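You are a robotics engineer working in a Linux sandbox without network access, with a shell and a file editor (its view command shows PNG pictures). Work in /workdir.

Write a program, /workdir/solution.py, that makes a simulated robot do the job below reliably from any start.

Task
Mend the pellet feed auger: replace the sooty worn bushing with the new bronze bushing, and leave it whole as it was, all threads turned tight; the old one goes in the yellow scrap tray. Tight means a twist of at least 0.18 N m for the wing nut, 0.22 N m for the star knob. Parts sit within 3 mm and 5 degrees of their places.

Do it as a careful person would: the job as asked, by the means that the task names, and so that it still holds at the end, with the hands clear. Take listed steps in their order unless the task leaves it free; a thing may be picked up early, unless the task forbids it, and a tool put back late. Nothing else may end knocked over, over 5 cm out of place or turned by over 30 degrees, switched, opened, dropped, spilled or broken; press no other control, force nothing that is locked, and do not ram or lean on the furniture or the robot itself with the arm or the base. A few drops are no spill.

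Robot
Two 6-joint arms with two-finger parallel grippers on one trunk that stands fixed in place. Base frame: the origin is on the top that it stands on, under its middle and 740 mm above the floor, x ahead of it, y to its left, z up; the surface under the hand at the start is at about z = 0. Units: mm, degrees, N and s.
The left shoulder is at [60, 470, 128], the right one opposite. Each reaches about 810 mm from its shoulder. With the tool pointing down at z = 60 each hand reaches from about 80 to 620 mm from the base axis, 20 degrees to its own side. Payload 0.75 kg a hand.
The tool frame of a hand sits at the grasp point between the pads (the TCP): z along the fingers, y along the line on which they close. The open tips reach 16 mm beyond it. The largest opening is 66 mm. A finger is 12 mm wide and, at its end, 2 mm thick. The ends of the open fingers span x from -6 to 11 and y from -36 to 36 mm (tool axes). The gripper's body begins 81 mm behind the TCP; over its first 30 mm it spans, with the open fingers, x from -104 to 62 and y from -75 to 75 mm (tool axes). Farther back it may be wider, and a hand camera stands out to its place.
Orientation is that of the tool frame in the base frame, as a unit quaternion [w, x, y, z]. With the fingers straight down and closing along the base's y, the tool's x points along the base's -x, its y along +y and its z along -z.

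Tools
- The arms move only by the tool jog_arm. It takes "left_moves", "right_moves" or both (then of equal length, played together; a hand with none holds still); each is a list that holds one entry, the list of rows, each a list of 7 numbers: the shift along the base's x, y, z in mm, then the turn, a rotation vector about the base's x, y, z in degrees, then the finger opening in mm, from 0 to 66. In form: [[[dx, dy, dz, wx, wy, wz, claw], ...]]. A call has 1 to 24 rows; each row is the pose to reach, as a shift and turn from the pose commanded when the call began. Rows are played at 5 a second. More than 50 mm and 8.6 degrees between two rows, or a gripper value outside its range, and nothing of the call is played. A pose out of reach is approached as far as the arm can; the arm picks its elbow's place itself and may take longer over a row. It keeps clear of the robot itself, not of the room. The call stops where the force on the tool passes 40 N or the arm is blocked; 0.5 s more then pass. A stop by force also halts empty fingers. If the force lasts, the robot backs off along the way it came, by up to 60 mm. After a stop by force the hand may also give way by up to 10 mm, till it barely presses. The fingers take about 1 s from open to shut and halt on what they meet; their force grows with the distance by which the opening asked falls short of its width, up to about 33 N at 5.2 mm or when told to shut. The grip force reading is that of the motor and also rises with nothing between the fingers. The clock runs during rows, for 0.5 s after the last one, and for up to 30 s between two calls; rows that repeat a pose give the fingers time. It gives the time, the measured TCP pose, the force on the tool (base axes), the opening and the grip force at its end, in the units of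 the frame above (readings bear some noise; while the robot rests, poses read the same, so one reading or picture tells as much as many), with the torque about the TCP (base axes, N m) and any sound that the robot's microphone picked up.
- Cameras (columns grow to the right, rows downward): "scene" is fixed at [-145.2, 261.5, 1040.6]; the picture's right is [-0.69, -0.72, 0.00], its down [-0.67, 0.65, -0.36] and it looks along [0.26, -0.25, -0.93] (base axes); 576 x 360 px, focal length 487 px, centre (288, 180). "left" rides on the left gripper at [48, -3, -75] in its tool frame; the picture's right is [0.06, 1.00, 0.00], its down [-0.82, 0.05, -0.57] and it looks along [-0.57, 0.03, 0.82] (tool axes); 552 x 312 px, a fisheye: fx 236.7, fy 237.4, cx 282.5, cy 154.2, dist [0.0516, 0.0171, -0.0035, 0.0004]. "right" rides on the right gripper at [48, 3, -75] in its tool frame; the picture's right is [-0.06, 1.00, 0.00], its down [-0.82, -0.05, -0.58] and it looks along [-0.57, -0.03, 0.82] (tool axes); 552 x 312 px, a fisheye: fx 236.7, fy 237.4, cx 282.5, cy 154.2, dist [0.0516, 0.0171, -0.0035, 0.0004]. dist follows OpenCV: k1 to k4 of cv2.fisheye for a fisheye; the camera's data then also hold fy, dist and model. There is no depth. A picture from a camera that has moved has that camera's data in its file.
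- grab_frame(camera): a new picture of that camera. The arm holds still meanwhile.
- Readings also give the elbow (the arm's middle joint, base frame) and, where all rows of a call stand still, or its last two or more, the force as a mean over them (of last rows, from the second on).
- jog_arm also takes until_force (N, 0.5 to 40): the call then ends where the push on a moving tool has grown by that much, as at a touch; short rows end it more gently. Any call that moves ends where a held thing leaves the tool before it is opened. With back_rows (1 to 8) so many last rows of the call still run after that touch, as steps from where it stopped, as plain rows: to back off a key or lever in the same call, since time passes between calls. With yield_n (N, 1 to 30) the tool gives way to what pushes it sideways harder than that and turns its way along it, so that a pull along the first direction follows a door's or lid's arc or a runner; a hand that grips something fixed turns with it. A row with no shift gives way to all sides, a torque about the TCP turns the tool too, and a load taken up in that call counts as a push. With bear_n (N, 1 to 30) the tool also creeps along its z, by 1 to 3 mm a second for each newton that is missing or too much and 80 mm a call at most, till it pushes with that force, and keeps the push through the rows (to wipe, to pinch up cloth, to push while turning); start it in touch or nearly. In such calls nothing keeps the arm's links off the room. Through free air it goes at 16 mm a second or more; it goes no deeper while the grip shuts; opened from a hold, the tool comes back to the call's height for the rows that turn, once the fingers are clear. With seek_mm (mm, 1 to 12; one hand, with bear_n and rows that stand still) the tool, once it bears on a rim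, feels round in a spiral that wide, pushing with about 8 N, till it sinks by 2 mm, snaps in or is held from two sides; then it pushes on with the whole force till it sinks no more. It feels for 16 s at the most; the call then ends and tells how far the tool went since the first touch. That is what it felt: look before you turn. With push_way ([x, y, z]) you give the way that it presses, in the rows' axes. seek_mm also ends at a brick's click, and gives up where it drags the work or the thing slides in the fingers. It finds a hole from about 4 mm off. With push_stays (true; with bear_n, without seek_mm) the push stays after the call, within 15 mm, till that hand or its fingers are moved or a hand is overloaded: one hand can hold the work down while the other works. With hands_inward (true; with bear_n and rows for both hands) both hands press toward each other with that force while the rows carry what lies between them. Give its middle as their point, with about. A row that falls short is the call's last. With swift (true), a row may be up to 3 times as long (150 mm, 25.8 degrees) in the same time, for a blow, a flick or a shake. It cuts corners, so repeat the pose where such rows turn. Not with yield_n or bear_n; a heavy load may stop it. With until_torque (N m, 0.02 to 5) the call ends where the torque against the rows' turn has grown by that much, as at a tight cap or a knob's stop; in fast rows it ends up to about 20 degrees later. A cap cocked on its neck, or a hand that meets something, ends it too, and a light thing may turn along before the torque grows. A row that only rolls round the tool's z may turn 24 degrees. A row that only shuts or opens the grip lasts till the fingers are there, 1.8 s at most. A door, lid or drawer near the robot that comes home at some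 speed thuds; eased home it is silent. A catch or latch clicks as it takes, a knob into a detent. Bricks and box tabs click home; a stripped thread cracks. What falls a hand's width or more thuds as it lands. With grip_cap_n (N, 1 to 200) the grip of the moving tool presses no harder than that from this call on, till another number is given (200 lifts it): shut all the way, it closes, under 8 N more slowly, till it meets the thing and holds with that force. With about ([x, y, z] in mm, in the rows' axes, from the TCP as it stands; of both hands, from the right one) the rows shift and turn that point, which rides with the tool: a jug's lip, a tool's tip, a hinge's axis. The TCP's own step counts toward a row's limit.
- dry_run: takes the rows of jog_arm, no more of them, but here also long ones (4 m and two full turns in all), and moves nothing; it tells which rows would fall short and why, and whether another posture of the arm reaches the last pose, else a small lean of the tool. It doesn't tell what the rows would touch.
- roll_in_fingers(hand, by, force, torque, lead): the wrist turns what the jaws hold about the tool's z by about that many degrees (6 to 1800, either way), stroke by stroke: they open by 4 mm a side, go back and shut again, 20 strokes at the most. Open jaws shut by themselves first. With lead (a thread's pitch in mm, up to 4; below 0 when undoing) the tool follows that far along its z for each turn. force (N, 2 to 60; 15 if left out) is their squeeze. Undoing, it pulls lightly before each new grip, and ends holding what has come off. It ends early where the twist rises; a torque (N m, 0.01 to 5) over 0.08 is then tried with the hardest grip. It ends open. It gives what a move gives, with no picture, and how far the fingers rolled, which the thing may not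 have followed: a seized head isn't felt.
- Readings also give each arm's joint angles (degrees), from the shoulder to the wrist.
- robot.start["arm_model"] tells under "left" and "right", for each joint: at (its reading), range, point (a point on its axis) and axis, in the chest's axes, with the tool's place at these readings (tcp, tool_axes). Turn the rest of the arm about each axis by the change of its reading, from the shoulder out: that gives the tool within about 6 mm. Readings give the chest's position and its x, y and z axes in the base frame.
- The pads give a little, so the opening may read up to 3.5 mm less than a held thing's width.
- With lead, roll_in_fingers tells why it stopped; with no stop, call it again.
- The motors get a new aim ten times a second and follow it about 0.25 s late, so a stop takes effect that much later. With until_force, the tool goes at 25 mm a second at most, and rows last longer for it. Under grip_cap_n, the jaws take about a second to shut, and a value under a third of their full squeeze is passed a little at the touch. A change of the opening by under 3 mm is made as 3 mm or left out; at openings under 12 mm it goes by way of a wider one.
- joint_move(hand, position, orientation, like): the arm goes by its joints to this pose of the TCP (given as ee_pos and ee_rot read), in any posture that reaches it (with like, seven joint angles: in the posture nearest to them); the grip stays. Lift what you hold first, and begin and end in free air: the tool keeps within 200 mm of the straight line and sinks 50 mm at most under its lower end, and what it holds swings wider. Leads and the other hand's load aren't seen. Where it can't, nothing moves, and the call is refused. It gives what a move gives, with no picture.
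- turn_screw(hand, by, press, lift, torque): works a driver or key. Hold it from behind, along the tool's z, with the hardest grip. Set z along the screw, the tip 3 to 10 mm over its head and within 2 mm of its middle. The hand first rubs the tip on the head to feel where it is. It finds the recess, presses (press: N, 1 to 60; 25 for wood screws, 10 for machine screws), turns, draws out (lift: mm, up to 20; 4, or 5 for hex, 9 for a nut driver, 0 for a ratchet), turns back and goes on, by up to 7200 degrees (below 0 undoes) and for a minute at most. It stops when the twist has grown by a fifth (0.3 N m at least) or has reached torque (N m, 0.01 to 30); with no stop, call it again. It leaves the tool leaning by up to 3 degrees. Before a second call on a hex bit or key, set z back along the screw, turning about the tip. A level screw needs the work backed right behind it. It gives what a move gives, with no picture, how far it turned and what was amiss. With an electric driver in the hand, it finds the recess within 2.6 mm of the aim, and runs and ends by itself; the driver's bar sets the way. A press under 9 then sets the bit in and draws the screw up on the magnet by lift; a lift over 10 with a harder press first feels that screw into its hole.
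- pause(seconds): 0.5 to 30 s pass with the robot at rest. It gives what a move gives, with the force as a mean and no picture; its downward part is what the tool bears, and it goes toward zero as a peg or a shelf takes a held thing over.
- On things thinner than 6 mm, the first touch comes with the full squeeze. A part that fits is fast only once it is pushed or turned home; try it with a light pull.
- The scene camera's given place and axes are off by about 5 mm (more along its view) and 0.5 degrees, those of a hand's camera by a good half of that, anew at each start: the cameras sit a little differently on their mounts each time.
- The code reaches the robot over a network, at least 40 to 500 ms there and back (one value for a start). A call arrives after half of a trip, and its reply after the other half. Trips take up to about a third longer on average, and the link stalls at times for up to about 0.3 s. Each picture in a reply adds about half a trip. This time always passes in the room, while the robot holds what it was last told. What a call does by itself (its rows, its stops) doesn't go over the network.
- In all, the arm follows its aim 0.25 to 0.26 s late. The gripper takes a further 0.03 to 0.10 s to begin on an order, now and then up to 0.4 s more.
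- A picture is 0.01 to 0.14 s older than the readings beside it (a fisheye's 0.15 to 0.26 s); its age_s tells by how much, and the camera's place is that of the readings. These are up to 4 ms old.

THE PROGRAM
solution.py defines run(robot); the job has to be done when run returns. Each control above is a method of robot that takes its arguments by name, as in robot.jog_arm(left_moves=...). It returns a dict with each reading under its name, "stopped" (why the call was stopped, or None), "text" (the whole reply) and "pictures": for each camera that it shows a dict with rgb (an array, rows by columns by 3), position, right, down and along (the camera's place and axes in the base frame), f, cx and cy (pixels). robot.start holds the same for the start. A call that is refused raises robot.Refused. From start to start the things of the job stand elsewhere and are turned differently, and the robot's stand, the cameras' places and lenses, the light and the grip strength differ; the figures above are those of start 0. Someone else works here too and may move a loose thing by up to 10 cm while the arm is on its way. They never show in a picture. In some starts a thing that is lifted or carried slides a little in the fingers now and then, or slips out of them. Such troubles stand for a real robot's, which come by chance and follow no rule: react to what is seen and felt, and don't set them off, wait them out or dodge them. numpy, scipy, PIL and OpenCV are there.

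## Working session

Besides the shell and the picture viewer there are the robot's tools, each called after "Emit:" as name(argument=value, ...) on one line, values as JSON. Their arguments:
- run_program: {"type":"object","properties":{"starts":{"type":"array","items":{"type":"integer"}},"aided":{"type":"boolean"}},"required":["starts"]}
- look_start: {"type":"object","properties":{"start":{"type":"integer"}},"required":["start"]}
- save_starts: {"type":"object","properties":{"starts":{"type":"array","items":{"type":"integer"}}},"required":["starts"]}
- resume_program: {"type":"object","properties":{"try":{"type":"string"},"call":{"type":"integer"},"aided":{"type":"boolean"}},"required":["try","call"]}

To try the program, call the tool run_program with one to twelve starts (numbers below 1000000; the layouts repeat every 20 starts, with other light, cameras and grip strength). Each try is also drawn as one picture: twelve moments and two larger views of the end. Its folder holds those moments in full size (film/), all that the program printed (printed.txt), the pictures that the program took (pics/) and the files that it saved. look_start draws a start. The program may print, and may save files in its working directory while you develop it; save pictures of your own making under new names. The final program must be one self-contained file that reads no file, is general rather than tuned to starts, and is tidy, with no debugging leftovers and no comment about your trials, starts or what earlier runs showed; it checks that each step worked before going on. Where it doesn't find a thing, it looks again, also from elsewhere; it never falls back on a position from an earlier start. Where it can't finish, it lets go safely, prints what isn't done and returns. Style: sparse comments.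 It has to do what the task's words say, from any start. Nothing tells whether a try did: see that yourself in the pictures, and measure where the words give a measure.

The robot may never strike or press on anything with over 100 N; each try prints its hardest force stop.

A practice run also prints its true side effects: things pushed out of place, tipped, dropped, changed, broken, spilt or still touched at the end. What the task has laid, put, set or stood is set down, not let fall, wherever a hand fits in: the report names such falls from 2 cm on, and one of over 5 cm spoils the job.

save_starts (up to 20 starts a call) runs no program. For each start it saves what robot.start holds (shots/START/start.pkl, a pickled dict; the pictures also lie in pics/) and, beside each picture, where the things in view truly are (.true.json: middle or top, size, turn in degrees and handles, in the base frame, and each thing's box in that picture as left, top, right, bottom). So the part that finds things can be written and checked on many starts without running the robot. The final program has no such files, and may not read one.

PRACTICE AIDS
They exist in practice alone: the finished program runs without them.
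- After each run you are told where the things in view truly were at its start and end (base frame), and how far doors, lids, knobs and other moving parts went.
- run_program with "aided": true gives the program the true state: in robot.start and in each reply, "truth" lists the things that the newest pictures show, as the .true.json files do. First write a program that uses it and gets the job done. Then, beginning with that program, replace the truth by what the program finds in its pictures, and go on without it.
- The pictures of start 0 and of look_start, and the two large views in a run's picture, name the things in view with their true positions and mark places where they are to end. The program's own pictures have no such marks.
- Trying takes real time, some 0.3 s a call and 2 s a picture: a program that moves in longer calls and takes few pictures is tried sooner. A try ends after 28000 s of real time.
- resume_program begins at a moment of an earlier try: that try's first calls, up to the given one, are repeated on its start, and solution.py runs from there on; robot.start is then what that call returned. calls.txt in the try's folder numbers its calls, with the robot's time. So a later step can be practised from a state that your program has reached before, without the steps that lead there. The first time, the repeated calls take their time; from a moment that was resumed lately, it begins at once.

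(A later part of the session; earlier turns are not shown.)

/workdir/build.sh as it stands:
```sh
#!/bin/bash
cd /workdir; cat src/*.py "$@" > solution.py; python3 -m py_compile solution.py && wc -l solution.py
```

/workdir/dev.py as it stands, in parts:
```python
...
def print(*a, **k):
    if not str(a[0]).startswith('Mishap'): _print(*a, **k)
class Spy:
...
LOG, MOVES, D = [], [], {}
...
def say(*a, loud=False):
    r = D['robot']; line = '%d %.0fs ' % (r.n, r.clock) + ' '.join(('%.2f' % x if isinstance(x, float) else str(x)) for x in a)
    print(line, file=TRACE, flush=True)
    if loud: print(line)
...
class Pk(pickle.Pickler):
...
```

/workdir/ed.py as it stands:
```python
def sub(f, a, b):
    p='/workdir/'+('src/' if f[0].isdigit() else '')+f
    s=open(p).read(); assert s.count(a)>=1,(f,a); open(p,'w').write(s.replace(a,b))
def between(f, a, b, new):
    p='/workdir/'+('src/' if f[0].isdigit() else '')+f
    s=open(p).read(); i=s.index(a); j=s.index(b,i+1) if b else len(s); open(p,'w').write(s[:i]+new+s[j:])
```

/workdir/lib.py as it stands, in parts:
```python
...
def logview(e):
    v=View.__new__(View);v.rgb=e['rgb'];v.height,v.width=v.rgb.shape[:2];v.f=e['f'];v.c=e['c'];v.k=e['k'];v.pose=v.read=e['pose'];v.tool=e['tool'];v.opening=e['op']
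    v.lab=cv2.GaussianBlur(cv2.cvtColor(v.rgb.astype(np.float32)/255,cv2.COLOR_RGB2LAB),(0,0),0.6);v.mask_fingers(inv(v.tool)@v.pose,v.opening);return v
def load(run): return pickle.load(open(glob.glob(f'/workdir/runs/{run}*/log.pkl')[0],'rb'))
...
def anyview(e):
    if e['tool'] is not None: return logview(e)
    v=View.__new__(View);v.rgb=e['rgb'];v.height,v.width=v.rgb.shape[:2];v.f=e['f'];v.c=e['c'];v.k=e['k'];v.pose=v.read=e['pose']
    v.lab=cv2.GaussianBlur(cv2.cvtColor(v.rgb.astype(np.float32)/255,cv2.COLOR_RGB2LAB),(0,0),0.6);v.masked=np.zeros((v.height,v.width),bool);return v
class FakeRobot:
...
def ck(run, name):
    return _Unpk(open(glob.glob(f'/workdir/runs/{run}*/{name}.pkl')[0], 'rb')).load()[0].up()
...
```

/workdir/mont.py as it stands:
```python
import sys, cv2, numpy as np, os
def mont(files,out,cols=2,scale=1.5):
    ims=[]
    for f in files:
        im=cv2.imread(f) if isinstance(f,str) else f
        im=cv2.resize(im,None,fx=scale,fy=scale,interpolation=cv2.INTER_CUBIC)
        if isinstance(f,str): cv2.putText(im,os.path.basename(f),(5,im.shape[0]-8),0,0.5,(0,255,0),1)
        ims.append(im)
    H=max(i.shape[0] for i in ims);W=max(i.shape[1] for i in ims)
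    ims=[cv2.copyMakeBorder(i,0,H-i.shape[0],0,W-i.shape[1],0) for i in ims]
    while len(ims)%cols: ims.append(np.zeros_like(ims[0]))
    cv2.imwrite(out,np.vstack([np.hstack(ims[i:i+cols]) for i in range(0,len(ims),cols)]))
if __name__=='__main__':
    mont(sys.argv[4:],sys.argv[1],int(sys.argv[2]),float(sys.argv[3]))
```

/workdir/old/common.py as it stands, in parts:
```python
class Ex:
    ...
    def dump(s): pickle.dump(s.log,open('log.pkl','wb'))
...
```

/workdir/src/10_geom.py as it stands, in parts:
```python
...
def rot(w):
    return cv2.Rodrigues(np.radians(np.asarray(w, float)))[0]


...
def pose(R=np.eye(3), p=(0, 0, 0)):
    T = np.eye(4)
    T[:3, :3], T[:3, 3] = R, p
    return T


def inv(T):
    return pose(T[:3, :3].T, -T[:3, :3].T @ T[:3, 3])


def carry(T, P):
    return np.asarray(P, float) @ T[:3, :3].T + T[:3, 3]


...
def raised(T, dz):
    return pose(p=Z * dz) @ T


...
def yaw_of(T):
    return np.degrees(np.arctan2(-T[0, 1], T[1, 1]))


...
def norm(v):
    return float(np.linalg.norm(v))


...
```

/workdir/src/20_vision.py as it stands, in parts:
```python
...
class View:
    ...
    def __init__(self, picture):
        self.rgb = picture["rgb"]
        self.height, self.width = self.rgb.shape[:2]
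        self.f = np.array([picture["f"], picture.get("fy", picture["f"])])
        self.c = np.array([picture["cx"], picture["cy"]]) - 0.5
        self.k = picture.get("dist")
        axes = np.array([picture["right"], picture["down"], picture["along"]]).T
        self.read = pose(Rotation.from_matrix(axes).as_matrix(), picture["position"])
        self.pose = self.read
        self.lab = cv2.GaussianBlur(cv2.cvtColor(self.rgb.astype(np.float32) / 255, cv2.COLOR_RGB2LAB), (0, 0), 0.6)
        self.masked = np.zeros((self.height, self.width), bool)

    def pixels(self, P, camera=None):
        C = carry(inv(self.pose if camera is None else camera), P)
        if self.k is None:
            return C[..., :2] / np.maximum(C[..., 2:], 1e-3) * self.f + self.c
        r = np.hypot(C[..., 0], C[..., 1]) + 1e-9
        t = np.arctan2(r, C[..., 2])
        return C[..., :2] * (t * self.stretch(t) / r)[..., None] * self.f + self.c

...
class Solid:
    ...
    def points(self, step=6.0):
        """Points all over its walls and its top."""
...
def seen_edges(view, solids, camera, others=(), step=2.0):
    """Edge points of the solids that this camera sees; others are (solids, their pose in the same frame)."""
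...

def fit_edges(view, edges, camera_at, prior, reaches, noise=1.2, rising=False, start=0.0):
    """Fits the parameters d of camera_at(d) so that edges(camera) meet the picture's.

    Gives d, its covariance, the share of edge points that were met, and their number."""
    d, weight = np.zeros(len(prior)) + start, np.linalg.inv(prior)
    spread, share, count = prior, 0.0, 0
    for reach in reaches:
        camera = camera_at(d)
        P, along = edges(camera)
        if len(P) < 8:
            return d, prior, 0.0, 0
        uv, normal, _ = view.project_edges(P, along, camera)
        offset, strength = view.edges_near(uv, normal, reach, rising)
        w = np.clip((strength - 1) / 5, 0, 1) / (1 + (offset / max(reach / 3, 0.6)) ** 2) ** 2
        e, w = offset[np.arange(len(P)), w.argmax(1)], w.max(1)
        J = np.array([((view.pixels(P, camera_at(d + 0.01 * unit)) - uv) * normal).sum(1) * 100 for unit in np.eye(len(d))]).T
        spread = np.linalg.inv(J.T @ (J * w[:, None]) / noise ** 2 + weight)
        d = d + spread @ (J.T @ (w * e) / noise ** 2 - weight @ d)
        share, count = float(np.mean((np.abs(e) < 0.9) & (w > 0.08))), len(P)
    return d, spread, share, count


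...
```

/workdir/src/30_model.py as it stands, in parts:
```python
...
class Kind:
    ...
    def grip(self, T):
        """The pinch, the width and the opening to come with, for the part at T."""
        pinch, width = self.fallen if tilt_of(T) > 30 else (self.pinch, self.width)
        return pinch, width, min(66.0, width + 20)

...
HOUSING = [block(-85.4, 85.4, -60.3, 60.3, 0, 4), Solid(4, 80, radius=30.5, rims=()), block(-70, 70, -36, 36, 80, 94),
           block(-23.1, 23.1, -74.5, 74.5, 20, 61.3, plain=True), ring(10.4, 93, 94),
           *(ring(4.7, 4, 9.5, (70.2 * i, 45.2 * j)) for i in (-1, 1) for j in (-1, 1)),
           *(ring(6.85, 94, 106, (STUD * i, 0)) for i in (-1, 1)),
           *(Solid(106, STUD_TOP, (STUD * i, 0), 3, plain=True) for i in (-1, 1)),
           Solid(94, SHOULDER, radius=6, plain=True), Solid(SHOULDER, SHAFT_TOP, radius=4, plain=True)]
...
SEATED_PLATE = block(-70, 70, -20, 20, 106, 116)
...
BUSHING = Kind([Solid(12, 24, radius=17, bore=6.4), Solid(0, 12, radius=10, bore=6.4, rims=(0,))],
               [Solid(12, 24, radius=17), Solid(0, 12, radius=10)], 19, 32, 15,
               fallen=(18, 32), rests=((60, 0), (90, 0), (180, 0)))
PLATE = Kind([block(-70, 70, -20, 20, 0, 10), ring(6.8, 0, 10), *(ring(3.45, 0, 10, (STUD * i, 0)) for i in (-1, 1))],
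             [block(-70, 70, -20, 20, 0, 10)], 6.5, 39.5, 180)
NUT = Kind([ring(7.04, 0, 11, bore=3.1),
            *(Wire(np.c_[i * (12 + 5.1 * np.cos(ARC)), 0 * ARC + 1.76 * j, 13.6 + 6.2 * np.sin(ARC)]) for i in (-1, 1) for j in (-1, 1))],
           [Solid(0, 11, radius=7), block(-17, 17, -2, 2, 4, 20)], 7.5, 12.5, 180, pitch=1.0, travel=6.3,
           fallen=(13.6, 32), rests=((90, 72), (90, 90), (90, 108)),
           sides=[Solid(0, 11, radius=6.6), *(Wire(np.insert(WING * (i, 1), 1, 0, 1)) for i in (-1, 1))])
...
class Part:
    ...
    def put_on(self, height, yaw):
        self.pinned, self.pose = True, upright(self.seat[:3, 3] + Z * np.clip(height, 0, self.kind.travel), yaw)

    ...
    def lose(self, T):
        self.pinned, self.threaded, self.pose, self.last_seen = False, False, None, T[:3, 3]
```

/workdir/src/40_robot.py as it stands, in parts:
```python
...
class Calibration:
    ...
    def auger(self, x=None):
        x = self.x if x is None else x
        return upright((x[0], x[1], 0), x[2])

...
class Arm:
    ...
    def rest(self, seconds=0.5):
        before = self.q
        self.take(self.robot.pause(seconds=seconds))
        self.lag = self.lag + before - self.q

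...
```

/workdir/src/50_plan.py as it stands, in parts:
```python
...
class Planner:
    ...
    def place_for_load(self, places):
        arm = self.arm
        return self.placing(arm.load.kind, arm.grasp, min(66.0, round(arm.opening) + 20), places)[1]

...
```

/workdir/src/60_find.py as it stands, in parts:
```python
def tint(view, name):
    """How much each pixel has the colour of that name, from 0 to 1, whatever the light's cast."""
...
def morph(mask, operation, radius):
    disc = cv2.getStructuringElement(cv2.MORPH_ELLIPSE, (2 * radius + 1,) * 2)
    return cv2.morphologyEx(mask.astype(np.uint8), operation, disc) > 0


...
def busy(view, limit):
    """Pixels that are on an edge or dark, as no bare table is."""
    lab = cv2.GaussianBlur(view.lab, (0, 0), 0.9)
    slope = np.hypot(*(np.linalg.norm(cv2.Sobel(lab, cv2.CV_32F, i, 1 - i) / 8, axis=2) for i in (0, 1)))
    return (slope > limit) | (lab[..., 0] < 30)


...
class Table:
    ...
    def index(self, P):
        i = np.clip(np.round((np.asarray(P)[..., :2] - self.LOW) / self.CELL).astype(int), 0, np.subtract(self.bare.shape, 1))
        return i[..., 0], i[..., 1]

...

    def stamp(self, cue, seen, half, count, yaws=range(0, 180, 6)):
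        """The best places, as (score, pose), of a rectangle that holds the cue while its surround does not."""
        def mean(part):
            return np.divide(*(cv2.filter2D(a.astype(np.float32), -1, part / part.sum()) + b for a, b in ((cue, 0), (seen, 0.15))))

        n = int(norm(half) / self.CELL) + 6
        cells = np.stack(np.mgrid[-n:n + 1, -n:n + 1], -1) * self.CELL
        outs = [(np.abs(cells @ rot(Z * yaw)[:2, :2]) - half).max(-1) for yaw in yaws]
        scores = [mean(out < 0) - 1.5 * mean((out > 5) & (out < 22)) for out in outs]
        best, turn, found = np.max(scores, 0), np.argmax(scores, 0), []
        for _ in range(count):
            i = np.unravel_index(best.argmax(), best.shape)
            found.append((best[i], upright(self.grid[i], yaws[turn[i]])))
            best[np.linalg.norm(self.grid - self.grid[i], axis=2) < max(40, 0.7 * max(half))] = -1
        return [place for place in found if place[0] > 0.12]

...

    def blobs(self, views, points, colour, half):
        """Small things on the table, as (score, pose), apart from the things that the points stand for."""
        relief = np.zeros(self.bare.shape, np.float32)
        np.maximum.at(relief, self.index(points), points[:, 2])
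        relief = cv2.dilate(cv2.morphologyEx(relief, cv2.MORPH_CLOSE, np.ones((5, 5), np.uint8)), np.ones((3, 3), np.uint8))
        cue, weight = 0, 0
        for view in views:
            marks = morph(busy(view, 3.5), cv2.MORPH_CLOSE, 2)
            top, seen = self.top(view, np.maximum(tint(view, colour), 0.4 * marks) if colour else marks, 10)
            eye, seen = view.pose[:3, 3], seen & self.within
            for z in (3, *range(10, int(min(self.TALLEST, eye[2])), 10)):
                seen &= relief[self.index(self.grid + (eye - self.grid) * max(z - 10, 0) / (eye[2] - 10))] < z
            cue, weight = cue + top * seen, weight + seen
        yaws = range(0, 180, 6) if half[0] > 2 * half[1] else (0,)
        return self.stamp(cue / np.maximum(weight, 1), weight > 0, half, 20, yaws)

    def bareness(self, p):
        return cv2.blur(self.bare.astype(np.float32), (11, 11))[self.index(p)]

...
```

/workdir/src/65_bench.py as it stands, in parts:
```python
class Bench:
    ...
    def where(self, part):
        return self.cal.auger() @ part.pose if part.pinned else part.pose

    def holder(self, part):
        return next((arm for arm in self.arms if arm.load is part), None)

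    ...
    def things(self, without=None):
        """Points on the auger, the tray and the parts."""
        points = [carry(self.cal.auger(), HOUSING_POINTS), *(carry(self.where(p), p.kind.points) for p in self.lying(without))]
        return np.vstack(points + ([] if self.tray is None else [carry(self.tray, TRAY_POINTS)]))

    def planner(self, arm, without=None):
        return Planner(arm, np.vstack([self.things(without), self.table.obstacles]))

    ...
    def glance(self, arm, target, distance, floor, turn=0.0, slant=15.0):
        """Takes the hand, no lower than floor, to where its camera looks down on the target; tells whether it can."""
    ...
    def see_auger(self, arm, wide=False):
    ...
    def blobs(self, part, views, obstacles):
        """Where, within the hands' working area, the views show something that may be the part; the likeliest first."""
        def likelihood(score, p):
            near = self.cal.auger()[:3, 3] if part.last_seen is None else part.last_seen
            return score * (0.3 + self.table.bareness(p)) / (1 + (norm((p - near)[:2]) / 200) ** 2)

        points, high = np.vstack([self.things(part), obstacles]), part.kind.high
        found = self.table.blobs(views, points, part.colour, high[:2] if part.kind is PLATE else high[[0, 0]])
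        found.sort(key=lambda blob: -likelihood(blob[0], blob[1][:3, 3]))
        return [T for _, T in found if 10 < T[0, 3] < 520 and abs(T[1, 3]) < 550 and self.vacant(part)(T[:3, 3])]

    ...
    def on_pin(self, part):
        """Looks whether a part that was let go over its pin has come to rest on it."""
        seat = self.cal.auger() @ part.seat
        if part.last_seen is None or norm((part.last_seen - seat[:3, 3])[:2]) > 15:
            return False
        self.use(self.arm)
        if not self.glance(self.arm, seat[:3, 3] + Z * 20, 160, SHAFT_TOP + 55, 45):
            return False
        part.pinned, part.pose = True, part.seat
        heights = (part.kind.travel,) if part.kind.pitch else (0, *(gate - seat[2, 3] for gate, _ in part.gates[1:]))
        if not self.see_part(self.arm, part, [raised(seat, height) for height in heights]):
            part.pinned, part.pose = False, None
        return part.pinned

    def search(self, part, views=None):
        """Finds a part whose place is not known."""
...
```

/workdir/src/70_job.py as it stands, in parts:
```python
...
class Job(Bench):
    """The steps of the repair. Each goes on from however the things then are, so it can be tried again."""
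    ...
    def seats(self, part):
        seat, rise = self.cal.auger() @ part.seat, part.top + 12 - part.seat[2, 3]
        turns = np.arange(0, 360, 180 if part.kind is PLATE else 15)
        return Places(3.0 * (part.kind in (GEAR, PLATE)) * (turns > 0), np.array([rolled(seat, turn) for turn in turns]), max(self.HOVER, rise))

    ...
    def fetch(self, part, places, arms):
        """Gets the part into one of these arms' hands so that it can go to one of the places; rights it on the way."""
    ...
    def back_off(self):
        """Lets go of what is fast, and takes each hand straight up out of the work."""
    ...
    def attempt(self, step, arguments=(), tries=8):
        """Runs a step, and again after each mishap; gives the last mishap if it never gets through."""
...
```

```bash
cd /workdir; awk '($1>=114 && $1<=129) || ($1>=241 && $1<=265)' runs/050_start174/trace.txt | sed 's/  */ /g' | cut -c1-170 | head -48; awk '$1>=128 && $1<=143' runs/050_start168/trace.txt | sed 's/  */ /g' | cut -c1-170 | head -40
```

```text
114 222s pic 16 auger True 0.95 373 corr [ 0. -0. -0.1 0. -0. -0. ] at [236.5 53.8 246.7] y-23 t5
114 222s pic 16 part knob [229.7 53.9 156.5] y65 t0 T0 moved [ 0.1 0.1 -1.5 -0. 0. -24.4] n 5 share 1.00 [([235.0, 60.0, 172.0], 66.0, 0)]
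114 222s FOUND pin [230. 54. 156.] T0
115 227s mv [229.6 53.5 224.2] y125 t0 err [ 0. -0.2 0.2 -0. 0.2 0.2] op 50.50 F [ 6.3 -14.6 5. ] tw 0.00
117 229s pic 17 auger True 0.96 213 corr [ 0.3 0.1 0.1 0. -0. 0. ] at [229.4 53.5 224.2] y125 t0
117 229s pic 17 part knob [229.6 54.5 156.6] y65 t0 T0 moved [-0. 0.6 0.1 -0. 0. -0.1] n 5 share 0.98 [([235.0, 60.0, 172.0], 66.0, 0)]
118 230s mv [229.4 54.2 219. ] y125 t0 err [-0.2 0.3 0.1 0.1 -0.1 0.1] op 50.50 F [ 6.5 -15.4 4.2] tw 0.06
119 232s mv [229.6 53.4 191.2] y125 t0 err [-0. -0.5 2.2 -0.2 -0.2 -0.1] op 50.50 F [ 3.9 -10.5 3.1] tw -0.02
120 233s mv [230.4 53.6 189. ] y125 t0 err [ 0.8 -0.3 -0. -0.2 0. -0.1] op 50.50 F [-1.3 4.4 0. ] tw 0.04
121 234s mv [230.1 55. 188.5] y125 t0 err [ 0.5 1.1 -0.5 0.3 0.2 -0.1] op 50.50 F [-1.3 3. 0.3] tw -0.00
122 235s mv [230.3 54.5 187.9] y125 t0 err [ 0.7 0.6 -1.1 0.2 0. 0.3] op 50.50 F [ 1.8 -3.5 0.9] tw -0.02
123 236s mv [229.7 53. 188.9] y125 t0 err [ 0.1 -0.9 -0. -0.1 -0.1 0. ] op 50.50 F [ 2.1 -3.3 -2.2] tw 0.04
124 238s shut star knob 29.40
125 240s mv [229. 54.8 190.1] y-61 t0 err [-0.6 0.9 0.5 0.3 0.1 -0.5] op 29.40 F [ 0. -1.6 2. ] tw 0.02
126 242s mv [229. 54.2 196.6] y-61 t0 err [ 0. -0.6 1.4 -0.3 0. 0.1] op 29.40 F [-2.6 5.5 -5. ] tw 0.01
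127 244s ! jog_arm ['heard: thud']
129 248s DROP star knob [229. 54. 187.]
129 248s mv [229.4 53.1 231.9] y-61 t0 err [ 0.4 -1.1 0.3 -0.5 -0.3 0.2] op 0.00 F [-2.3 7.7 -3.4] tw -0.01
241 459s pic 30 auger True 0.87 389 corr [ 0. -0.2 0. -0. -0. 0. ] at [234.1 -3.1 217.7] y-25 t5
241 459s pic 30 part nut [228.6 -1. 122.5] y100 t0 T0 moved [-0. 0.4 0.2 -0. -0. -4. ] n 12 share 0.90 [([235.0, 115.0, 126.0], -90.0, 0), ([235.0, 5.0, 132.0], -80.0, 0)
241 459s FOUND pin [229. -1. 122.] T0
242 462s mv [229.1 -1. 175.6] y-80 t0 err [ 0.3 0.3 -1.4 0.1 -0.1 0.2] op 32.80 F [ 6.5 -18. 4.7] tw 0.02
244 464s pic 31 auger True 0.91 158 corr [ 0.1 0.1 -0.3 -0. 0. 0. ] at [228.9 -0.6 175.1] y-80 t0
244 464s pic 31 part nut [228.6 -1. 122.3] y99 t0 T0 moved [ -0. 0.3 -0.2 -0. 0. -15.9] n 12 share 0.92 [([235.0, 115.0, 126.0], -90.0, 0), ([235.0, 5.0, 132.0], -80.0, 0
245 466s mv [227.6 0. 141.5] y-81 t0 err [-1.1 1.3 -0.3 -0.1 -0. -0.4] op 32.80 F [ 1.5 -2.8 4.2] tw 0.06
246 467s mv [227.7 -0.3 139.9] y-80 t0 err [-1. 1. -2. 0.2 0.2 0.4] op 32.80 F [-4.2 11.8 -3. ] tw -0.03
247 468s mv [228.2 -1.1 141.5] y-81 t0 err [-0.4 0.2 -0.3 0.1 0.1 -0.1] op 32.80 F [-5.6 13.5 -4.2] tw 0.02
248 470s shut second wing nut 12.80
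249 471s mv [228.8 -1.6 142.2] y-81 t0 err [ 0.4 -0.1 -4.5 0.1 0.2 0.1] op 12.80 F [-0.6 1.9 -4. ] tw 0.01
250 472s mv [228.9 -1.8 142.6] y-81 t0 err [ 0.5 -0.3 1. 0.2 0. 0.1] op 12.80 F [ 2.3 -4.5 1.2] tw -0.01
251 474s mv [229.2 -1.6 142.8] y-81 t0 err [ 0.3 0.2 0.2 -0.1 -0.1 -0.2] op 26.90 F [-1.5 2.9 -2.3] tw -0.00
252 475s mv [230. -2.5 178.2] y-81 t0 err [ 0.8 -0.9 0.4 -0.2 -0. 0.1] op 26.90 F [-5.5 15.2 -5.1] tw -0.01
253 478s mv [228.3 -2.1 175. ] y-81 t0 err [-0.5 -0.8 -1. 0.3 -0. -0.1] op 32.80 F [ 6. -19.1 3.5] tw -0.03
255 479s pic 32 auger True 0.92 159 corr [ 0.2 0. -0.2 -0. 0. 0. ] at [228. -2. 175.2] y-81 t0
255 479s pic 32 part nut [228.8 -1.3 122.3] y99 t0 T0 moved [ 0.1 -0. 0.8 -0. 0. -15. ] n 12 share 0.87 [([235.0, 115.0, 126.0], -90.0, 0), ([235.0, 5.0, 132.0], -80.0, 0
256 481s mv [229.3 -0.9 171. ] y-81 t0 err [0.6 0.4 0. 0.1 0.2 0.1] op 32.80 F [ 6.2 -19.1 3.6] tw 0.02
257 482s mv [230.4 -0.6 142. ] y-81 t0 err [ 1.7 0.7 1. -0.2 -0.3 0.2] op 32.80 F [ 1.4 -2.7 4.2] tw -0.00
258 483s mv [230.4 -1.9 138.9] y-81 t0 err [ 1.7 -0.7 -2.1 0. -0.1 0. ] op 32.80 F [-4.2 15. -3.4] tw 0.01
259 484s mv [228.6 -1.1 140.9] y-81 t0 err [-0.1 0.1 -0.1 0.2 0. 0. ] op 32.80 F [ 5.1 -15.3 0.7] tw -0.00
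260 486s shut second wing nut 12.80
261 487s twist -0.02 0.19
261 487s mv [228.3 -0.9 141. ] y-61 t0 err [-0.4 0.4 -0.1 0.2 0.1 -0.2] op 12.80 F [0.1 0.5 0.4] tw -0.02
262 488s mv [228.9 -2.1 147.6] y-61 t0 err [ 0.6 -1.2 1.6 -0.4 -0.2 0.3] op 12.80 F [-0.4 -1.4 -5.5] tw -0.04
265 495s DROP second wing nut [229. -3. 147.]
265 495s mv [229.6 -4.2 183.1] y-61 t0 err [ 0.7 -2.2 0.5 -0.1 0. -0. ] op 0.00 F [-2.2 6.7 -1.2] tw -0.03
128 226s mv [213.5 123. 224.8] y-109 t2 err [-0.4 0.5 -1.7 0. -0. -0.1] op 14.00 F [ 1.2 -0.8 -5.4] tw 0.02
130 229s mv [213.7 121.8 268.9] y-109 t2 err [-0.3 -0.1 2. 0.1 0.1 0. ] op 65.90 F [-4.5 9.9 -7. ] tw 0.04
131 231s mv [188.2 108.2 232. ] y-60 t0 err [ 0.8 -0.6 -1.5 -0. 0.1 0.2] op 65.90 F [ 5.7 -11.2 5. ] tw -0.03
132 232s mv [187.8 108.8 195.3] y-60 t0 err [ 0.4 0. 1.7 -0.3 0. 0. ] op 65.90 F [ 0.4 -1.4 5.3] tw -0.01
134 233s pic 19 auger True 0.90 191 corr [-0.1 0.2 -0.3 0. 0. 0. ] at [187.4 109. 193.8] y-61 t0
134 233s pic 19 part gear [187.6 108.5 136.1] y90 t0 T0 moved [ 0.2 -0.3 0.1 0. 0. 0. ] n 3 share 0.99 [([185.0, 110.0, 143.0], -90.0, 0)]
135 235s mv [187.4 109. 155. ] y-60 t0 err [-0. 0.2 -0.6 -0.3 0. 0.1] op 65.90 F [ 1.1 -2.2 4. ] tw 0.00
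136 236s shut drive gear 53.00
137 239s ! jog_arm ['stopped in row 5 (left hand): the held thing left the tool; ']
137 239s mv [187.1 109.6 192. ] y-60 t0 err [ 0.2 0.1 0.2 0.2 -0.2 0. ] op 30.80 F [ 1.5 -3.4 2.4] tw 0.01
139 240s pic 20 held gear [-0.6 0.1 18.9] y-150 t0 T180 moved [ 0.2 0.1 1.1 0.1 -0.1 -0.4] n 1 share 0.06 [([185.0, 110.0, 143.0], -89.0, 0)]
139 240s pic 20 held gear [ 3.1 -0. 18.4] y-150 t0 T180 moved [ 7.8 -0. 0.6 -0.1 -0. -0.4] n 6 share 0.10 [([185.0, 110.0, 143.0], -89.0, 0)]
139 240s pic 20 held gear [ 1.9 -0. 16.7] y-152 t16 T164 moved [ 7.5 -0. -0.9 -0.1 -7.9 -0.8] n 24 share 0.15 [([185.0, 110.0, 143.0], -89.0, 0)]
143 249s DROP drive gear [201. 155. 174.]
143 249s mv [207.2 266. 172.8] y-30 t0 err [-0.6 -0.3 -0.1 -0. 0.3 0.1] op 0.00 F [ 2. -3.2 1. ] tw -0.06
```

```bash
cd /workdir; sed -n '120,124p' runs/050_start164/calls.txt | cut -c1-150; cat > solution.py <<'E'
import numpy as np
def run(robot):
    def go(what, rows, **o):
        r = robot.jog_arm(left_moves=[[[*x, 0] for x in rows]], **o)
        k = [t for t in r.get('truth') or [] if 'knob' in t['name']]
        print(what, r['left_ee_pos'], 'F', r['left_force'][2], 'Tz', r['left_torque'][2], 'q6', r['left_joint angles'][-1], 'op', r['left_opening'], r['stopped'], k and (k[0]['centre'], k[0]['yaw'], k[0]['tilt']))
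    def see():
        r = robot.grab_frame(camera='left'); print('   ', [(t['centre'], t['yaw'], t['tilt']) for t in r['truth'] if 'knob' in t['name']])
    go('stay', [[0]*6]); see()
    for i in range(5):
        go('ccw', [[0,0,0,0,0,8]])
    see()
    for i in range(3):
        go('up', [[0,0,4,0,0,0]])
    see()
    for i in range(3):
        go('ccw', [[0,0,0,0,0,8]])
    see()
E
```

```text
120 240.3 s jog_arm
121 241.9 s jog_arm
122 244.8 s jog_arm
123 246.0 s jog_arm
124 247.1 s jog_arm
```

Emit:
resume_program(try="050_start164", call=121, aided=true)

```text
start 164: the program ran to its end; ended at 257 s after 16 calls; force stops 0; side effects: auger knob is still touched; picture: runs/051_start164/film.png
truly, at the start (base frame, mm): new bronze bushing middle [139.0, 188.0, 12.0], turned 147.0 degrees; retainer plate middle [285.0, 110.0, 111.0], turned -90.0 degrees; drive gear middle [285.0, 110.0, 143.0], turned -90.0 degrees; wing nut middle [285.0, 165.0, 126.0], turned -90.0 degrees; wing nut middle [285.0, 55.0, 126.0], turned -90.0 degrees; star knob middle [285.0, 110.0, 164.0], turned -90.0 degrees; yellow scrap tray inside top [280.0, -180.0, 4.0], turned -90.0 degrees; leaflet middle [468.0, 236.0, 133.0], turned -83.0 degrees; yellow scrap tray middle [280.0, -180.0, 13.0], turned -90.0 degrees
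truly, at the end (base frame, mm): new bronze bushing middle [139.0, 188.0, 12.0], turned 147.0 degrees; retainer plate middle [285.0, 110.0, 111.0], turned -90.0 degrees; drive gear middle [285.0, 110.0, 143.0], turned -90.0 degrees; wing nut middle [285.0, 165.0, 126.0], turned -90.0 degrees; wing nut middle [285.0, 55.0, 126.0], turned -90.0 degrees; star knob middle [286.0, 110.0, 183.0], turned 137.0 degrees; yellow scrap tray inside top [280.0, -180.0, 4.0], turned -90.0 degrees; leaflet middle [468.0, 236.0, 133.0], turned -83.0 degrees; yellow scrap tray middle [280.0, -180.0, 13.0], turned -90.0 degrees
stay [284.2, 110.9, 188.2] F 0.3 Tz 0.01 q6 -163.1 op 29.4 None ([285.0, 110.0, 172.0], 81.0, 0)
    [([285.0, 110.0, 172.0], 81.0, 0)]
ccw [284.3, 110.6, 188.1] F 0.1 Tz -0.77 q6 -159.8 op 29.4 None ([285.0, 110.0, 172.0], 83.0, 0)
ccw [284.3, 110.5, 188.2] F -0.6 Tz -1.03 q6 -153.5 op 30.4 None ([285.0, 110.0, 172.0], 83.0, 0)
ccw [284.4, 110.5, 188.4] F 0.6 Tz -0.01 q6 -139.2 op 30.4 None ([285.0, 110.0, 172.0], 97.0, 0)
ccw [284.7, 110.4, 188.5] F 0.0 Tz -0.02 q6 -131.1 op 30.4 None ([285.0, 110.0, 172.0], 105.0, 0)
ccw [284.8, 110.4, 188.7] F 0.4 Tz 0.03 q6 -123.4 op 30.4 None ([285.0, 110.0, 172.0], 113.0, 0)
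    [([285.0, 110.0, 172.0], 113.0, 0)]
up [285.0, 110.4, 190.7] F -3.9 Tz -0.01 q6 -123.2 op 30.4 None ([285.0, 110.0, 174.0], 113.0, 0)
up [285.0, 110.1, 195.5] F -4.8 Tz -0.01 q6 -123.2 op 30.4 None ([286.0, 110.0, 179.0], 113.0, 0)
up [284.7, 110.3, 197.9] F -5.1 Tz -0.02 q6 -123.2 op 30.4 None ([285.0, 110.0, 181.0], 113.0, 0)
    [([286.0, 110.0, 182.0], 113.0, 0)]
ccw [285.3, 110.3, 199.4] F -3.4 Tz 0.0 q6 -114.9 op 30.4 None ([286.0, 110.0, 183.0], 121.0, 0)
ccw [285.4, 110.2, 199.5] F -3.1 Tz -0.02 q6 -107.2 op 30.4 None ([286.0, 110.0, 183.0], 129.0, 0)
ccw [285.4, 110.2, 199.8] F -3.0 Tz -0.04 q6 -98.9 op 30.4 None ([286.0, 110.0, 183.0], 137.0, 1)
    [([286.0, 110.0, 183.0], 137.0, 1)]
```

```bash
cd /workdir; python3 - <<'E'
s=open('solution.py').read()
i=s.index("    go('stay'")
s=s[:i]+'''    for i in range(3):
        go('up', [[0,0,3,0,0,0]])
    go('down', [[0,0,-9,0,0,0]])
    go('cw', [[0,0,0,0,0,-20],[0,0,0,0,0,-40],[0,0,0,0,0,-60]])
    for i in range(6):
        go('ccw', [[0,0,0,0,0,15]])
    go('up', [[0,0,6,0,0,0]])
'''
open('solution.py','w').write(s)
E
```

```text
(no output)
```

Emit:
resume_program(try="050_start164", call=121, aided=true)

```text
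start 164: the program ran to its end; ended at 255 s after 12 calls; force stops 0; side effects: auger knob is still touched; picture: runs/052_start164/film.png
truly, at the start (base frame, mm): new bronze bushing middle [139.0, 188.0, 12.0], turned 147.0 degrees; retainer plate middle [285.0, 110.0, 111.0], turned -90.0 degrees; drive gear middle [285.0, 110.0, 143.0], turned -90.0 degrees; wing nut middle [285.0, 165.0, 126.0], turned -90.0 degrees; wing nut middle [285.0, 55.0, 126.0], turned -90.0 degrees; star knob middle [285.0, 110.0, 164.0], turned -90.0 degrees; yellow scrap tray inside top [280.0, -180.0, 4.0], turned -90.0 degrees; leaflet middle [468.0, 236.0, 133.0], turned -83.0 degrees; yellow scrap tray middle [280.0, -180.0, 13.0], turned -90.0 degrees
truly, at the end (base frame, mm): new bronze bushing middle [139.0, 188.0, 12.0], turned 147.0 degrees; retainer plate middle [285.0, 110.0, 111.0], turned -90.0 degrees; drive gear middle [285.0, 110.0, 143.0], turned -90.0 degrees; wing nut middle [285.0, 165.0, 126.0], turned -90.0 degrees; wing nut middle [285.0, 55.0, 126.0], turned -90.0 degrees; star knob middle [285.0, 110.0, 181.0], turned 158.0 degrees; yellow scrap tray inside top [280.0, -180.0, 4.0], turned -90.0 degrees; leaflet middle [468.0, 236.0, 133.0], turned -83.0 degrees; yellow scrap tray middle [280.0, -180.0, 13.0], turned -90.0 degrees
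up [284.5, 110.8, 189.2] F -3.6 Tz 0.01 q6 -163.1 op 29.4 None ([285.0, 110.0, 173.0], 81.0, 0)
up [284.6, 110.6, 192.8] F -5.2 Tz 0.0 q6 -163.1 op 29.4 None ([285.0, 110.0, 176.0], 81.0, 0)
up [284.8, 110.4, 196.6] F -4.8 Tz 0.03 q6 -163.1 op 29.4 None ([286.0, 109.0, 180.0], 81.0, 0)
down [285.4, 109.6, 195.0] F 11.0 Tz 0.01 q6 -163.1 op 29.4 None ([286.0, 108.0, 179.0], 81.0, 1)
cw [284.9, 109.1, 195.1] F 3.0 Tz 0.03 q6 -175.0 op 29.4 None ([286.0, 108.0, 179.0], 69.0, 1)
ccw [285.5, 109.3, 195.0] F 10.6 Tz -0.07 q6 -160.7 op 29.4 None ([286.0, 108.0, 179.0], 83.0, 1)
ccw [286.3, 109.0, 195.1] F 4.8 Tz -0.01 q6 -145.4 op 29.4 None ([287.0, 108.0, 179.0], 98.0, 1)
ccw [286.7, 108.8, 195.0] F 9.5 Tz -0.05 q6 -130.6 op 29.4 None ([288.0, 108.0, 179.0], 113.0, 1)
ccw [286.7, 109.4, 195.0] F 1.2 Tz 0.0 q6 -115.4 op 29.4 None ([288.0, 109.0, 179.0], 128.0, 1)
ccw [286.5, 109.7, 195.0] F 5.4 Tz -0.02 q6 -100.3 op 29.4 None ([288.0, 109.0, 179.0], 143.0, 1)
ccw [286.4, 109.7, 195.0] F 3.4 Tz -0.02 q6 -85.0 op 29.4 None ([288.0, 109.0, 179.0], 158.0, 1)
up [284.0, 110.8, 197.6] F -6.1 Tz 0.0 q6 -84.9 op 29.4 None ([285.0, 111.0, 181.0], 158.0, 1)
```

```bash
cd /workdir; cat > a.py <<'E'
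from lib import *
rows=[]
for run,first in (('050_start170',33),('050_start174',33),('050_start162',19)):
    L=load(run);ims=[]
    for e in L[first:first+3]:
        v=logview(e);c=v.pixels(e['auger'][:3,3]+Z*110).astype(int)
        im=cv2.copyMakeBorder(v.rgb[:,:,::-1],200,200,200,200,0)[c[1]+200-85:c[1]+200+85,c[0]+200-115:c[0]+200+115]
        ims.append(cv2.resize(im,None,fx=2,fy=2,interpolation=cv2.INTER_CUBIC))
    rows.append(np.hstack(ims))
cv2.imwrite('/tmp/m.png',np.vstack(rows))
E
python3 a.py
```

```text
(no output)
```

View /tmp/m.png

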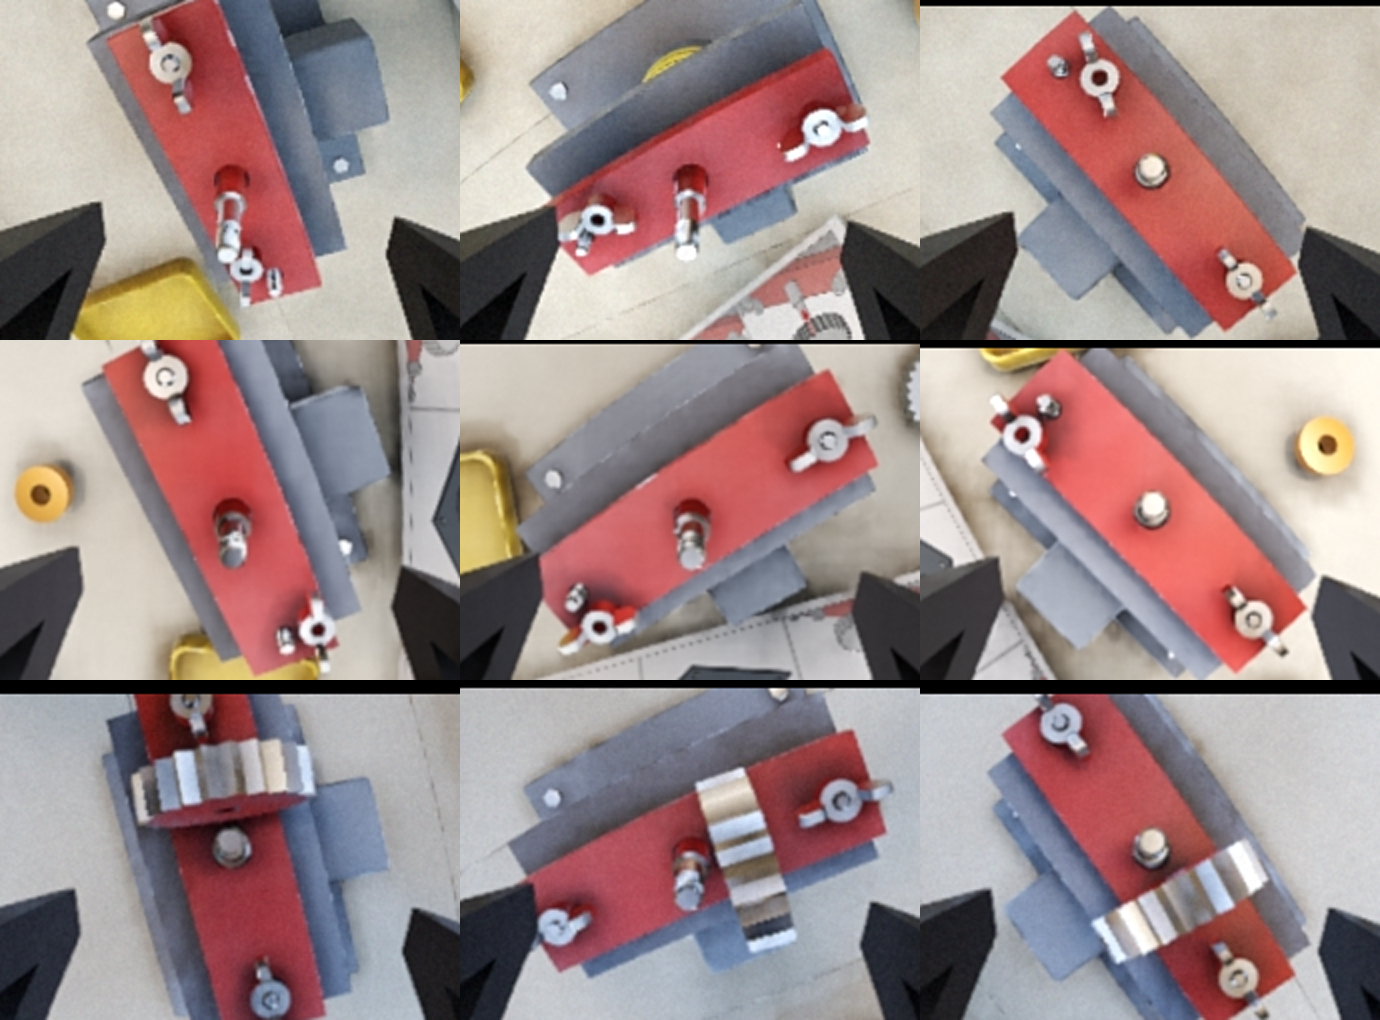

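```bash
cd /workdir; python3 - <<'E'
from ed import *
between('60_find.py','    def blobs(self','    def bareness','''    def relief(self, points):
        height = np.zeros(self.bare.shape, np.float32)
        np.maximum.at(height, self.index(points), points[:, 2])
        return cv2.dilate(cv2.morphologyEx(height, cv2.MORPH_CLOSE, np.ones((5, 5), np.uint8)), np.ones((3, 3), np.uint8))

    def blobs(self, views, points, colour, half, level):
        """Small things that lie on this level, as (score, pose), apart from the things that the points stand for."""
        relief, cue, weight = self.relief(points), 0, 0
        for view in views:
            marks = morph(busy(view, 3.5) & ~view.known, cv2.MORPH_CLOSE, 2)
            top, seen = self.top(view, np.maximum(tint(view, colour), 0.4 * marks) if colour else marks, level + 10)
            eye, seen = view.pose[:3, 3], seen & self.within
            for z in (3, *range(10, int(min(self.TALLEST, eye[2]) - level), 10)):
                seen &= relief[self.index(self.grid + (eye - self.grid) * max(z - 10, 0) / (eye[2] - level - 10))] < level + z
            cue, weight = cue + top * seen, weight + seen
        yaws = range(0, 180, 6) if half[0] > 2 * half[1] else (0,)
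        borne = morph(np.abs(relief - level) < 3, cv2.MORPH_DILATE, 2)
        return [(score, raised(T, level)) for score, T in self.stamp(cue / np.maximum(weight, 1), weight > 0, half, 20, yaws, borne)]

''')
sub('60_find.py','def stamp(self, cue, seen, half, count, yaws=range(0, 180, 6)):','def stamp(self, cue, seen, half, count, yaws=range(0, 180, 6), where=True):')
sub('60_find.py','best, turn, found = np.max(scores, 0), np.argmax(scores, 0), []','best, turn, found = np.max(scores, 0) * where, np.argmax(scores, 0), []')
sub('20_vision.py','''        self.masked = np.zeros((self.height, self.width), bool)
''','''        self.masked = self.known = np.zeros((self.height, self.width), bool)
''')
sub('20_vision.py','''def fit_edges(''','''def mark_known(view, solids, T):
    """Notes the pixels along the edges of these solids."""
    camera, marks = inv(T) @ view.pose, np.zeros(view.known.shape, np.uint8)
    x, y = np.round(view.pixels(seen_edges(view, solids, camera, step=1.0)[0], camera)).astype(int).T
    marks[y, x] = 1
    view.known = view.known | (cv2.dilate(marks, np.ones((5, 5), np.uint8)) > 0)


def fit_edges(''')
E
sed -i 's/v.mask_fingers(inv(v.tool)@v.pose,v.opening);return v/v.mask_fingers(inv(v.tool)@v.pose,v.opening);v.known=np.zeros_like(v.masked);return v/; s/v.masked=np.zeros((v.height,v.width),bool);return v/v.masked=v.known=np.zeros((v.height,v.width),bool);return v/' lib.py
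cat > t10.py <<'E'
from lib import *
import re
def cases():
    for d in sorted(glob.glob('runs/05[0-9]_start*')+glob.glob('runs/06[0-9]_start*')):
        run=d.split('/')[-1];name=None
        for l in open(d+'/printed.txt'):
            m=re.search(r'DROP (.*?) \[',l)
            if m: name=m.group(1)
            m=re.search(r'LAND (\d+) (.*)',l)
            if m: yield run,int(m.group(1)),name,m.group(2)
if __name__=='__main__':
  for run,first,name,land in cases():
    job=ck(run,'mis_%d'%first);L=load(run);part=[p for p in job.parts if p.name==name][0]
    if part.pose is not None: continue
    views=[logview(e) for e in L[first:first+3]];A=job.cal.auger()
    for v in views: mark_known(v,HOUSING+[SEATED_PLATE]*job.plate.pinned,A)
    out=[]
    for level in (4,61,94,116,150):
        for s,T in job.table.blobs(views,job.things(part),part.colour,part.kind.high[:2] if part.kind is PLATE else part.kind.high[[0,0]],level)[:2]:
            p=carry(inv(A),T[:3,3])
            if (np.abs(p[:2])<(95,85)).all(): out.append((round(float(s),2),p.round().astype(int).tolist()))
    print(run[4:],first,name,land,'|',sorted(out)[::-1][:4])
E
python3 t10.py
```

```text
start160 13 star knob  [-176.  115.   14.] tilt 68 | [(0.31, [84, -24, 116]), (0.28, [-32, 84, 61]), (0.2, [40, -8, 150]), (0.19, [84, -28, 94])]
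start160 18 drive gear PIN [  0.   0. 143.] tilt 0 | [(0.2, [84, -24, 94]), (0.19, [84, -16, 116])]
start161 14 star knob  [-165.  -39.   15.] tilt 180 | [(0.36, [-29, -16, 116]), (0.35, [-37, -8, 150]), (0.27, [31, -17, 116]), (0.25, [35, -21, 94])]
start161 19 drive gear PIN [  1.  -0. 143.] tilt 0 | [(0.28, [-33, -8, 116]), (0.13, [19, -21, 94]), (0.13, [-4, 48, 61])]
start162 14 star knob  [-185.  244.   15.] tilt 90 | [(0.31, [36, 5, 150]), (0.24, [-36, 0, 150]), (0.12, [-19, -56, 61])]
start162 19 drive gear  [ 18.  -2. 143.] tilt 90 | [(0.26, [21, -3, 116]), (0.19, [1, -47, 61]), (0.16, [9, -27, 94])]
start163 14 star knob PIN [  0.   0. 172.] tilt 0 | [(0.33, [-1, 36, 61]), (0.32, [31, -4, 150]), (0.28, [-29, -4, 150])]
start164 13 star knob PIN [  0.   0. 172.] tilt 0 | [(0.28, [-31, 2, 150]), (0.19, [33, 2, 150])]
start164 25 drive gear PIN [  0.   0. 143.] tilt 0 | []
start165 14 star knob PIN [  0.   0. 172.] tilt 0 | [(0.23, [-3, -2, 150]), (0.18, [-83, 18, 116]), (0.17, [37, 1, 150]), (0.16, [-32, -58, 61])]
start166 13 star knob  [135. 189.  15.] tilt 180 | [(0.55, [-32, 77, 61]), (0.33, [-33, -2, 150]), (0.24, [-41, -6, 116]), (0.19, [35, 9, 150])]
start166 18 drive gear PIN [  0.   0. 143.] tilt 0 | [(0.31, [-24, 81, 61]), (0.16, [-16, 49, 94]), (0.16, [-36, 73, 4])]
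start168 13 star knob PIN [  0.   0. 172.] tilt 0 | [(0.43, [-1, 3, 150]), (0.4, [-28, -85, 61]), (0.18, [32, -48, 4]), (0.17, [39, -4, 150])]
start168 21 drive gear PIN [  0.   0. 143.] tilt 0 | [(0.31, [-28, -85, 61]), (0.19, [15, 0, 116])]
start170 14 star knob  [169.   7.  14.] tilt 63 | [(0.29, [-72, 19, 116]), (0.23, [48, -38, 4]), (0.19, [36, -42, 61]), (0.19, [-20, 19, 116])]
start170 18 drive gear PIN [  0.   0. 143.] tilt 0 | [(0.17, [31, -38, 4]), (0.15, [28, 10, 116])]
start170 23 drive gear PIN [  0.   0. 143.] tilt 0 | [(0.16, [28, 10, 116])]
start170 33 second wing nut  [-39.   8. 126.] tilt 0 | [(0.37, [31, -38, 4]), (0.3, [-44, 11, 116])]
start174 13 star knob PIN [  0.   0. 172.] tilt 0 | [(0.59, [33, 82, 61]), (0.38, [-91, 64, 4]), (0.16, [-34, 1, 150]), (0.15, [38, -2, 150])]
start174 18 star knob  [-290.   -9.   15.] tilt 90 | [(0.62, [33, 82, 61]), (0.16, [38, -2, 150]), (0.14, [-34, -3, 150])]
start174 23 drive gear  [156. -32.   7.] tilt 0 | [(0.33, [29, 78, 61]), (0.17, [25, 50, 94]), (0.12, [82, -9, 116])]
start174 27 second wing nut PIN [-55.  -1. 132.] tilt 0 | [(0.61, [33, 82, 61]), (0.28, [-95, 56, 4]), (0.17, [82, -5, 116]), (0.17, [-54, 49, 94])]
start174 33 second wing nut  [-53. -15. 126.] tilt 0 | [(0.61, [33, 82, 61]), (0.17, [82, -5, 116]), (0.16, [-54, 49, 94]), (0.14, [-58, -7, 116])]
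```

```bash
cd /workdir; cat > dev_drop2.py <<'E'
def run(robot):
    rng = np.random.default_rng(int(abs(robot.start['left_ee_pos'][0] * 1000 + robot.start['right_force'][0] * 10)))
    D['robot'] = R = Spy(robot); job = Job(R); D['plan'] = {}
    def truth(part):
        key = part.name.split()[-1] if part.kind is not BUSHING else part.name.split()[0]
        c = [t for t in R.fresh if key in t['name'] and 'centre' in t]
        if part.kind is NUT:
            o = job.where([n for n in job.nuts if n is not part][0])[:3, 3]
            c = [t for t in c if norm(np.array(t['centre'][:2]) - o[:2]) > 18]
        return c[0] if c else None
    def views(part):
        job.back_off(); first = len(LOG); t = None
        for turn in (-50, 30, 110):
            if job.glance(job.arm, job.cal.auger()[:3, 3] + Z * 100, 190, 215, turn):
                job.see_auger(job.arm); t = truth(part) or t
        Pk(open('mis_%d.pkl' % first, 'wb')).dump((job, R.n))
        rel = t and rot(-Z * job.cal.x[2]) @ (np.array(t['centre']) - (A[0], A[1], 0))
        print('  LAND', first, t and rel.round(), 'tilt', t and t['tilt']); return t, rel
    def drop(part):
        arm = job.holder(part); top = 116 if job.plate.pinned else 94
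        p = part.seat[:3, 3] * (1, 1, 0) + rng.normal(size=3) * (12, 7, 0) + Z * (part.top + 8)
        T = job.planner(arm).place_for_load(job.seats(part)); T[:3, 3] = carry(job.cal.auger(), p)
        job.go(arm, T @ inv(arm.grasp)); arm.grip(min(66, arm.opening + 14)); arm.rest(1.5)
        arm.load = None; part.lose(T); say('DROP', part.name, p.round(), loud=True)
    try:
        job.attempt(job.survey)
        A = [t for t in R.truth.values() if 'plate' in t['name']][0]['centre']
        order = [job.knob, job.gear, *job.nuts[::-1], job.plate, job.old]
        target = order[[2, 2, 2, 0, 1, 5, 2, 4][int(abs(robot.start['left_ee_pos'][0]) * 10) % 8]]
        for part in order[:order.index(target)]: job.attempt(job.take_off, (part,))
        for n in range(5):
            if job.attempt(lambda: job.fetch(target, job.seats(target), [job.arm]), tries=2): break
            drop(target); t, rel = views(target)
            if t is None: break
            if rel[2] > 60 and (norm(rel[:2] - target.seat[:2, 3]) > 4 or t['tilt'] > 15): break
            if rel[2] < 60: target.last_seen = np.array(t['centre'], float)
            else: target.last_seen = carry(job.cal.auger(), target.seat[:3, 3])
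    except Exception as e:
        print(traceback.format_exc()[-500:])
    finally:
        pickle.dump(LOG, open('log.pkl', 'wb'))
E
python3 - <<'E'
from ed import *
sub('65_bench.py','found = self.table.blobs(views, points, part.colour, high[:2] if part.kind is PLATE else high[[0, 0]])','found = self.table.blobs(views, points, part.colour, high[:2] if part.kind is PLATE else high[[0, 0]], 0)')
sub('65_bench.py','''            part.pinned, part.pose = False, None
        return part.pinned''','''            part.pinned, part.pose = False, None
        elif part.kind.pitch and part.height() > part.kind.travel - 3.5:
            part.put_on(part.kind.travel, yaw_of(part.pose))
        return part.pinned''')
E
./build.sh dev.py dev_drop2.py
```

```text
2172 solution.py
```

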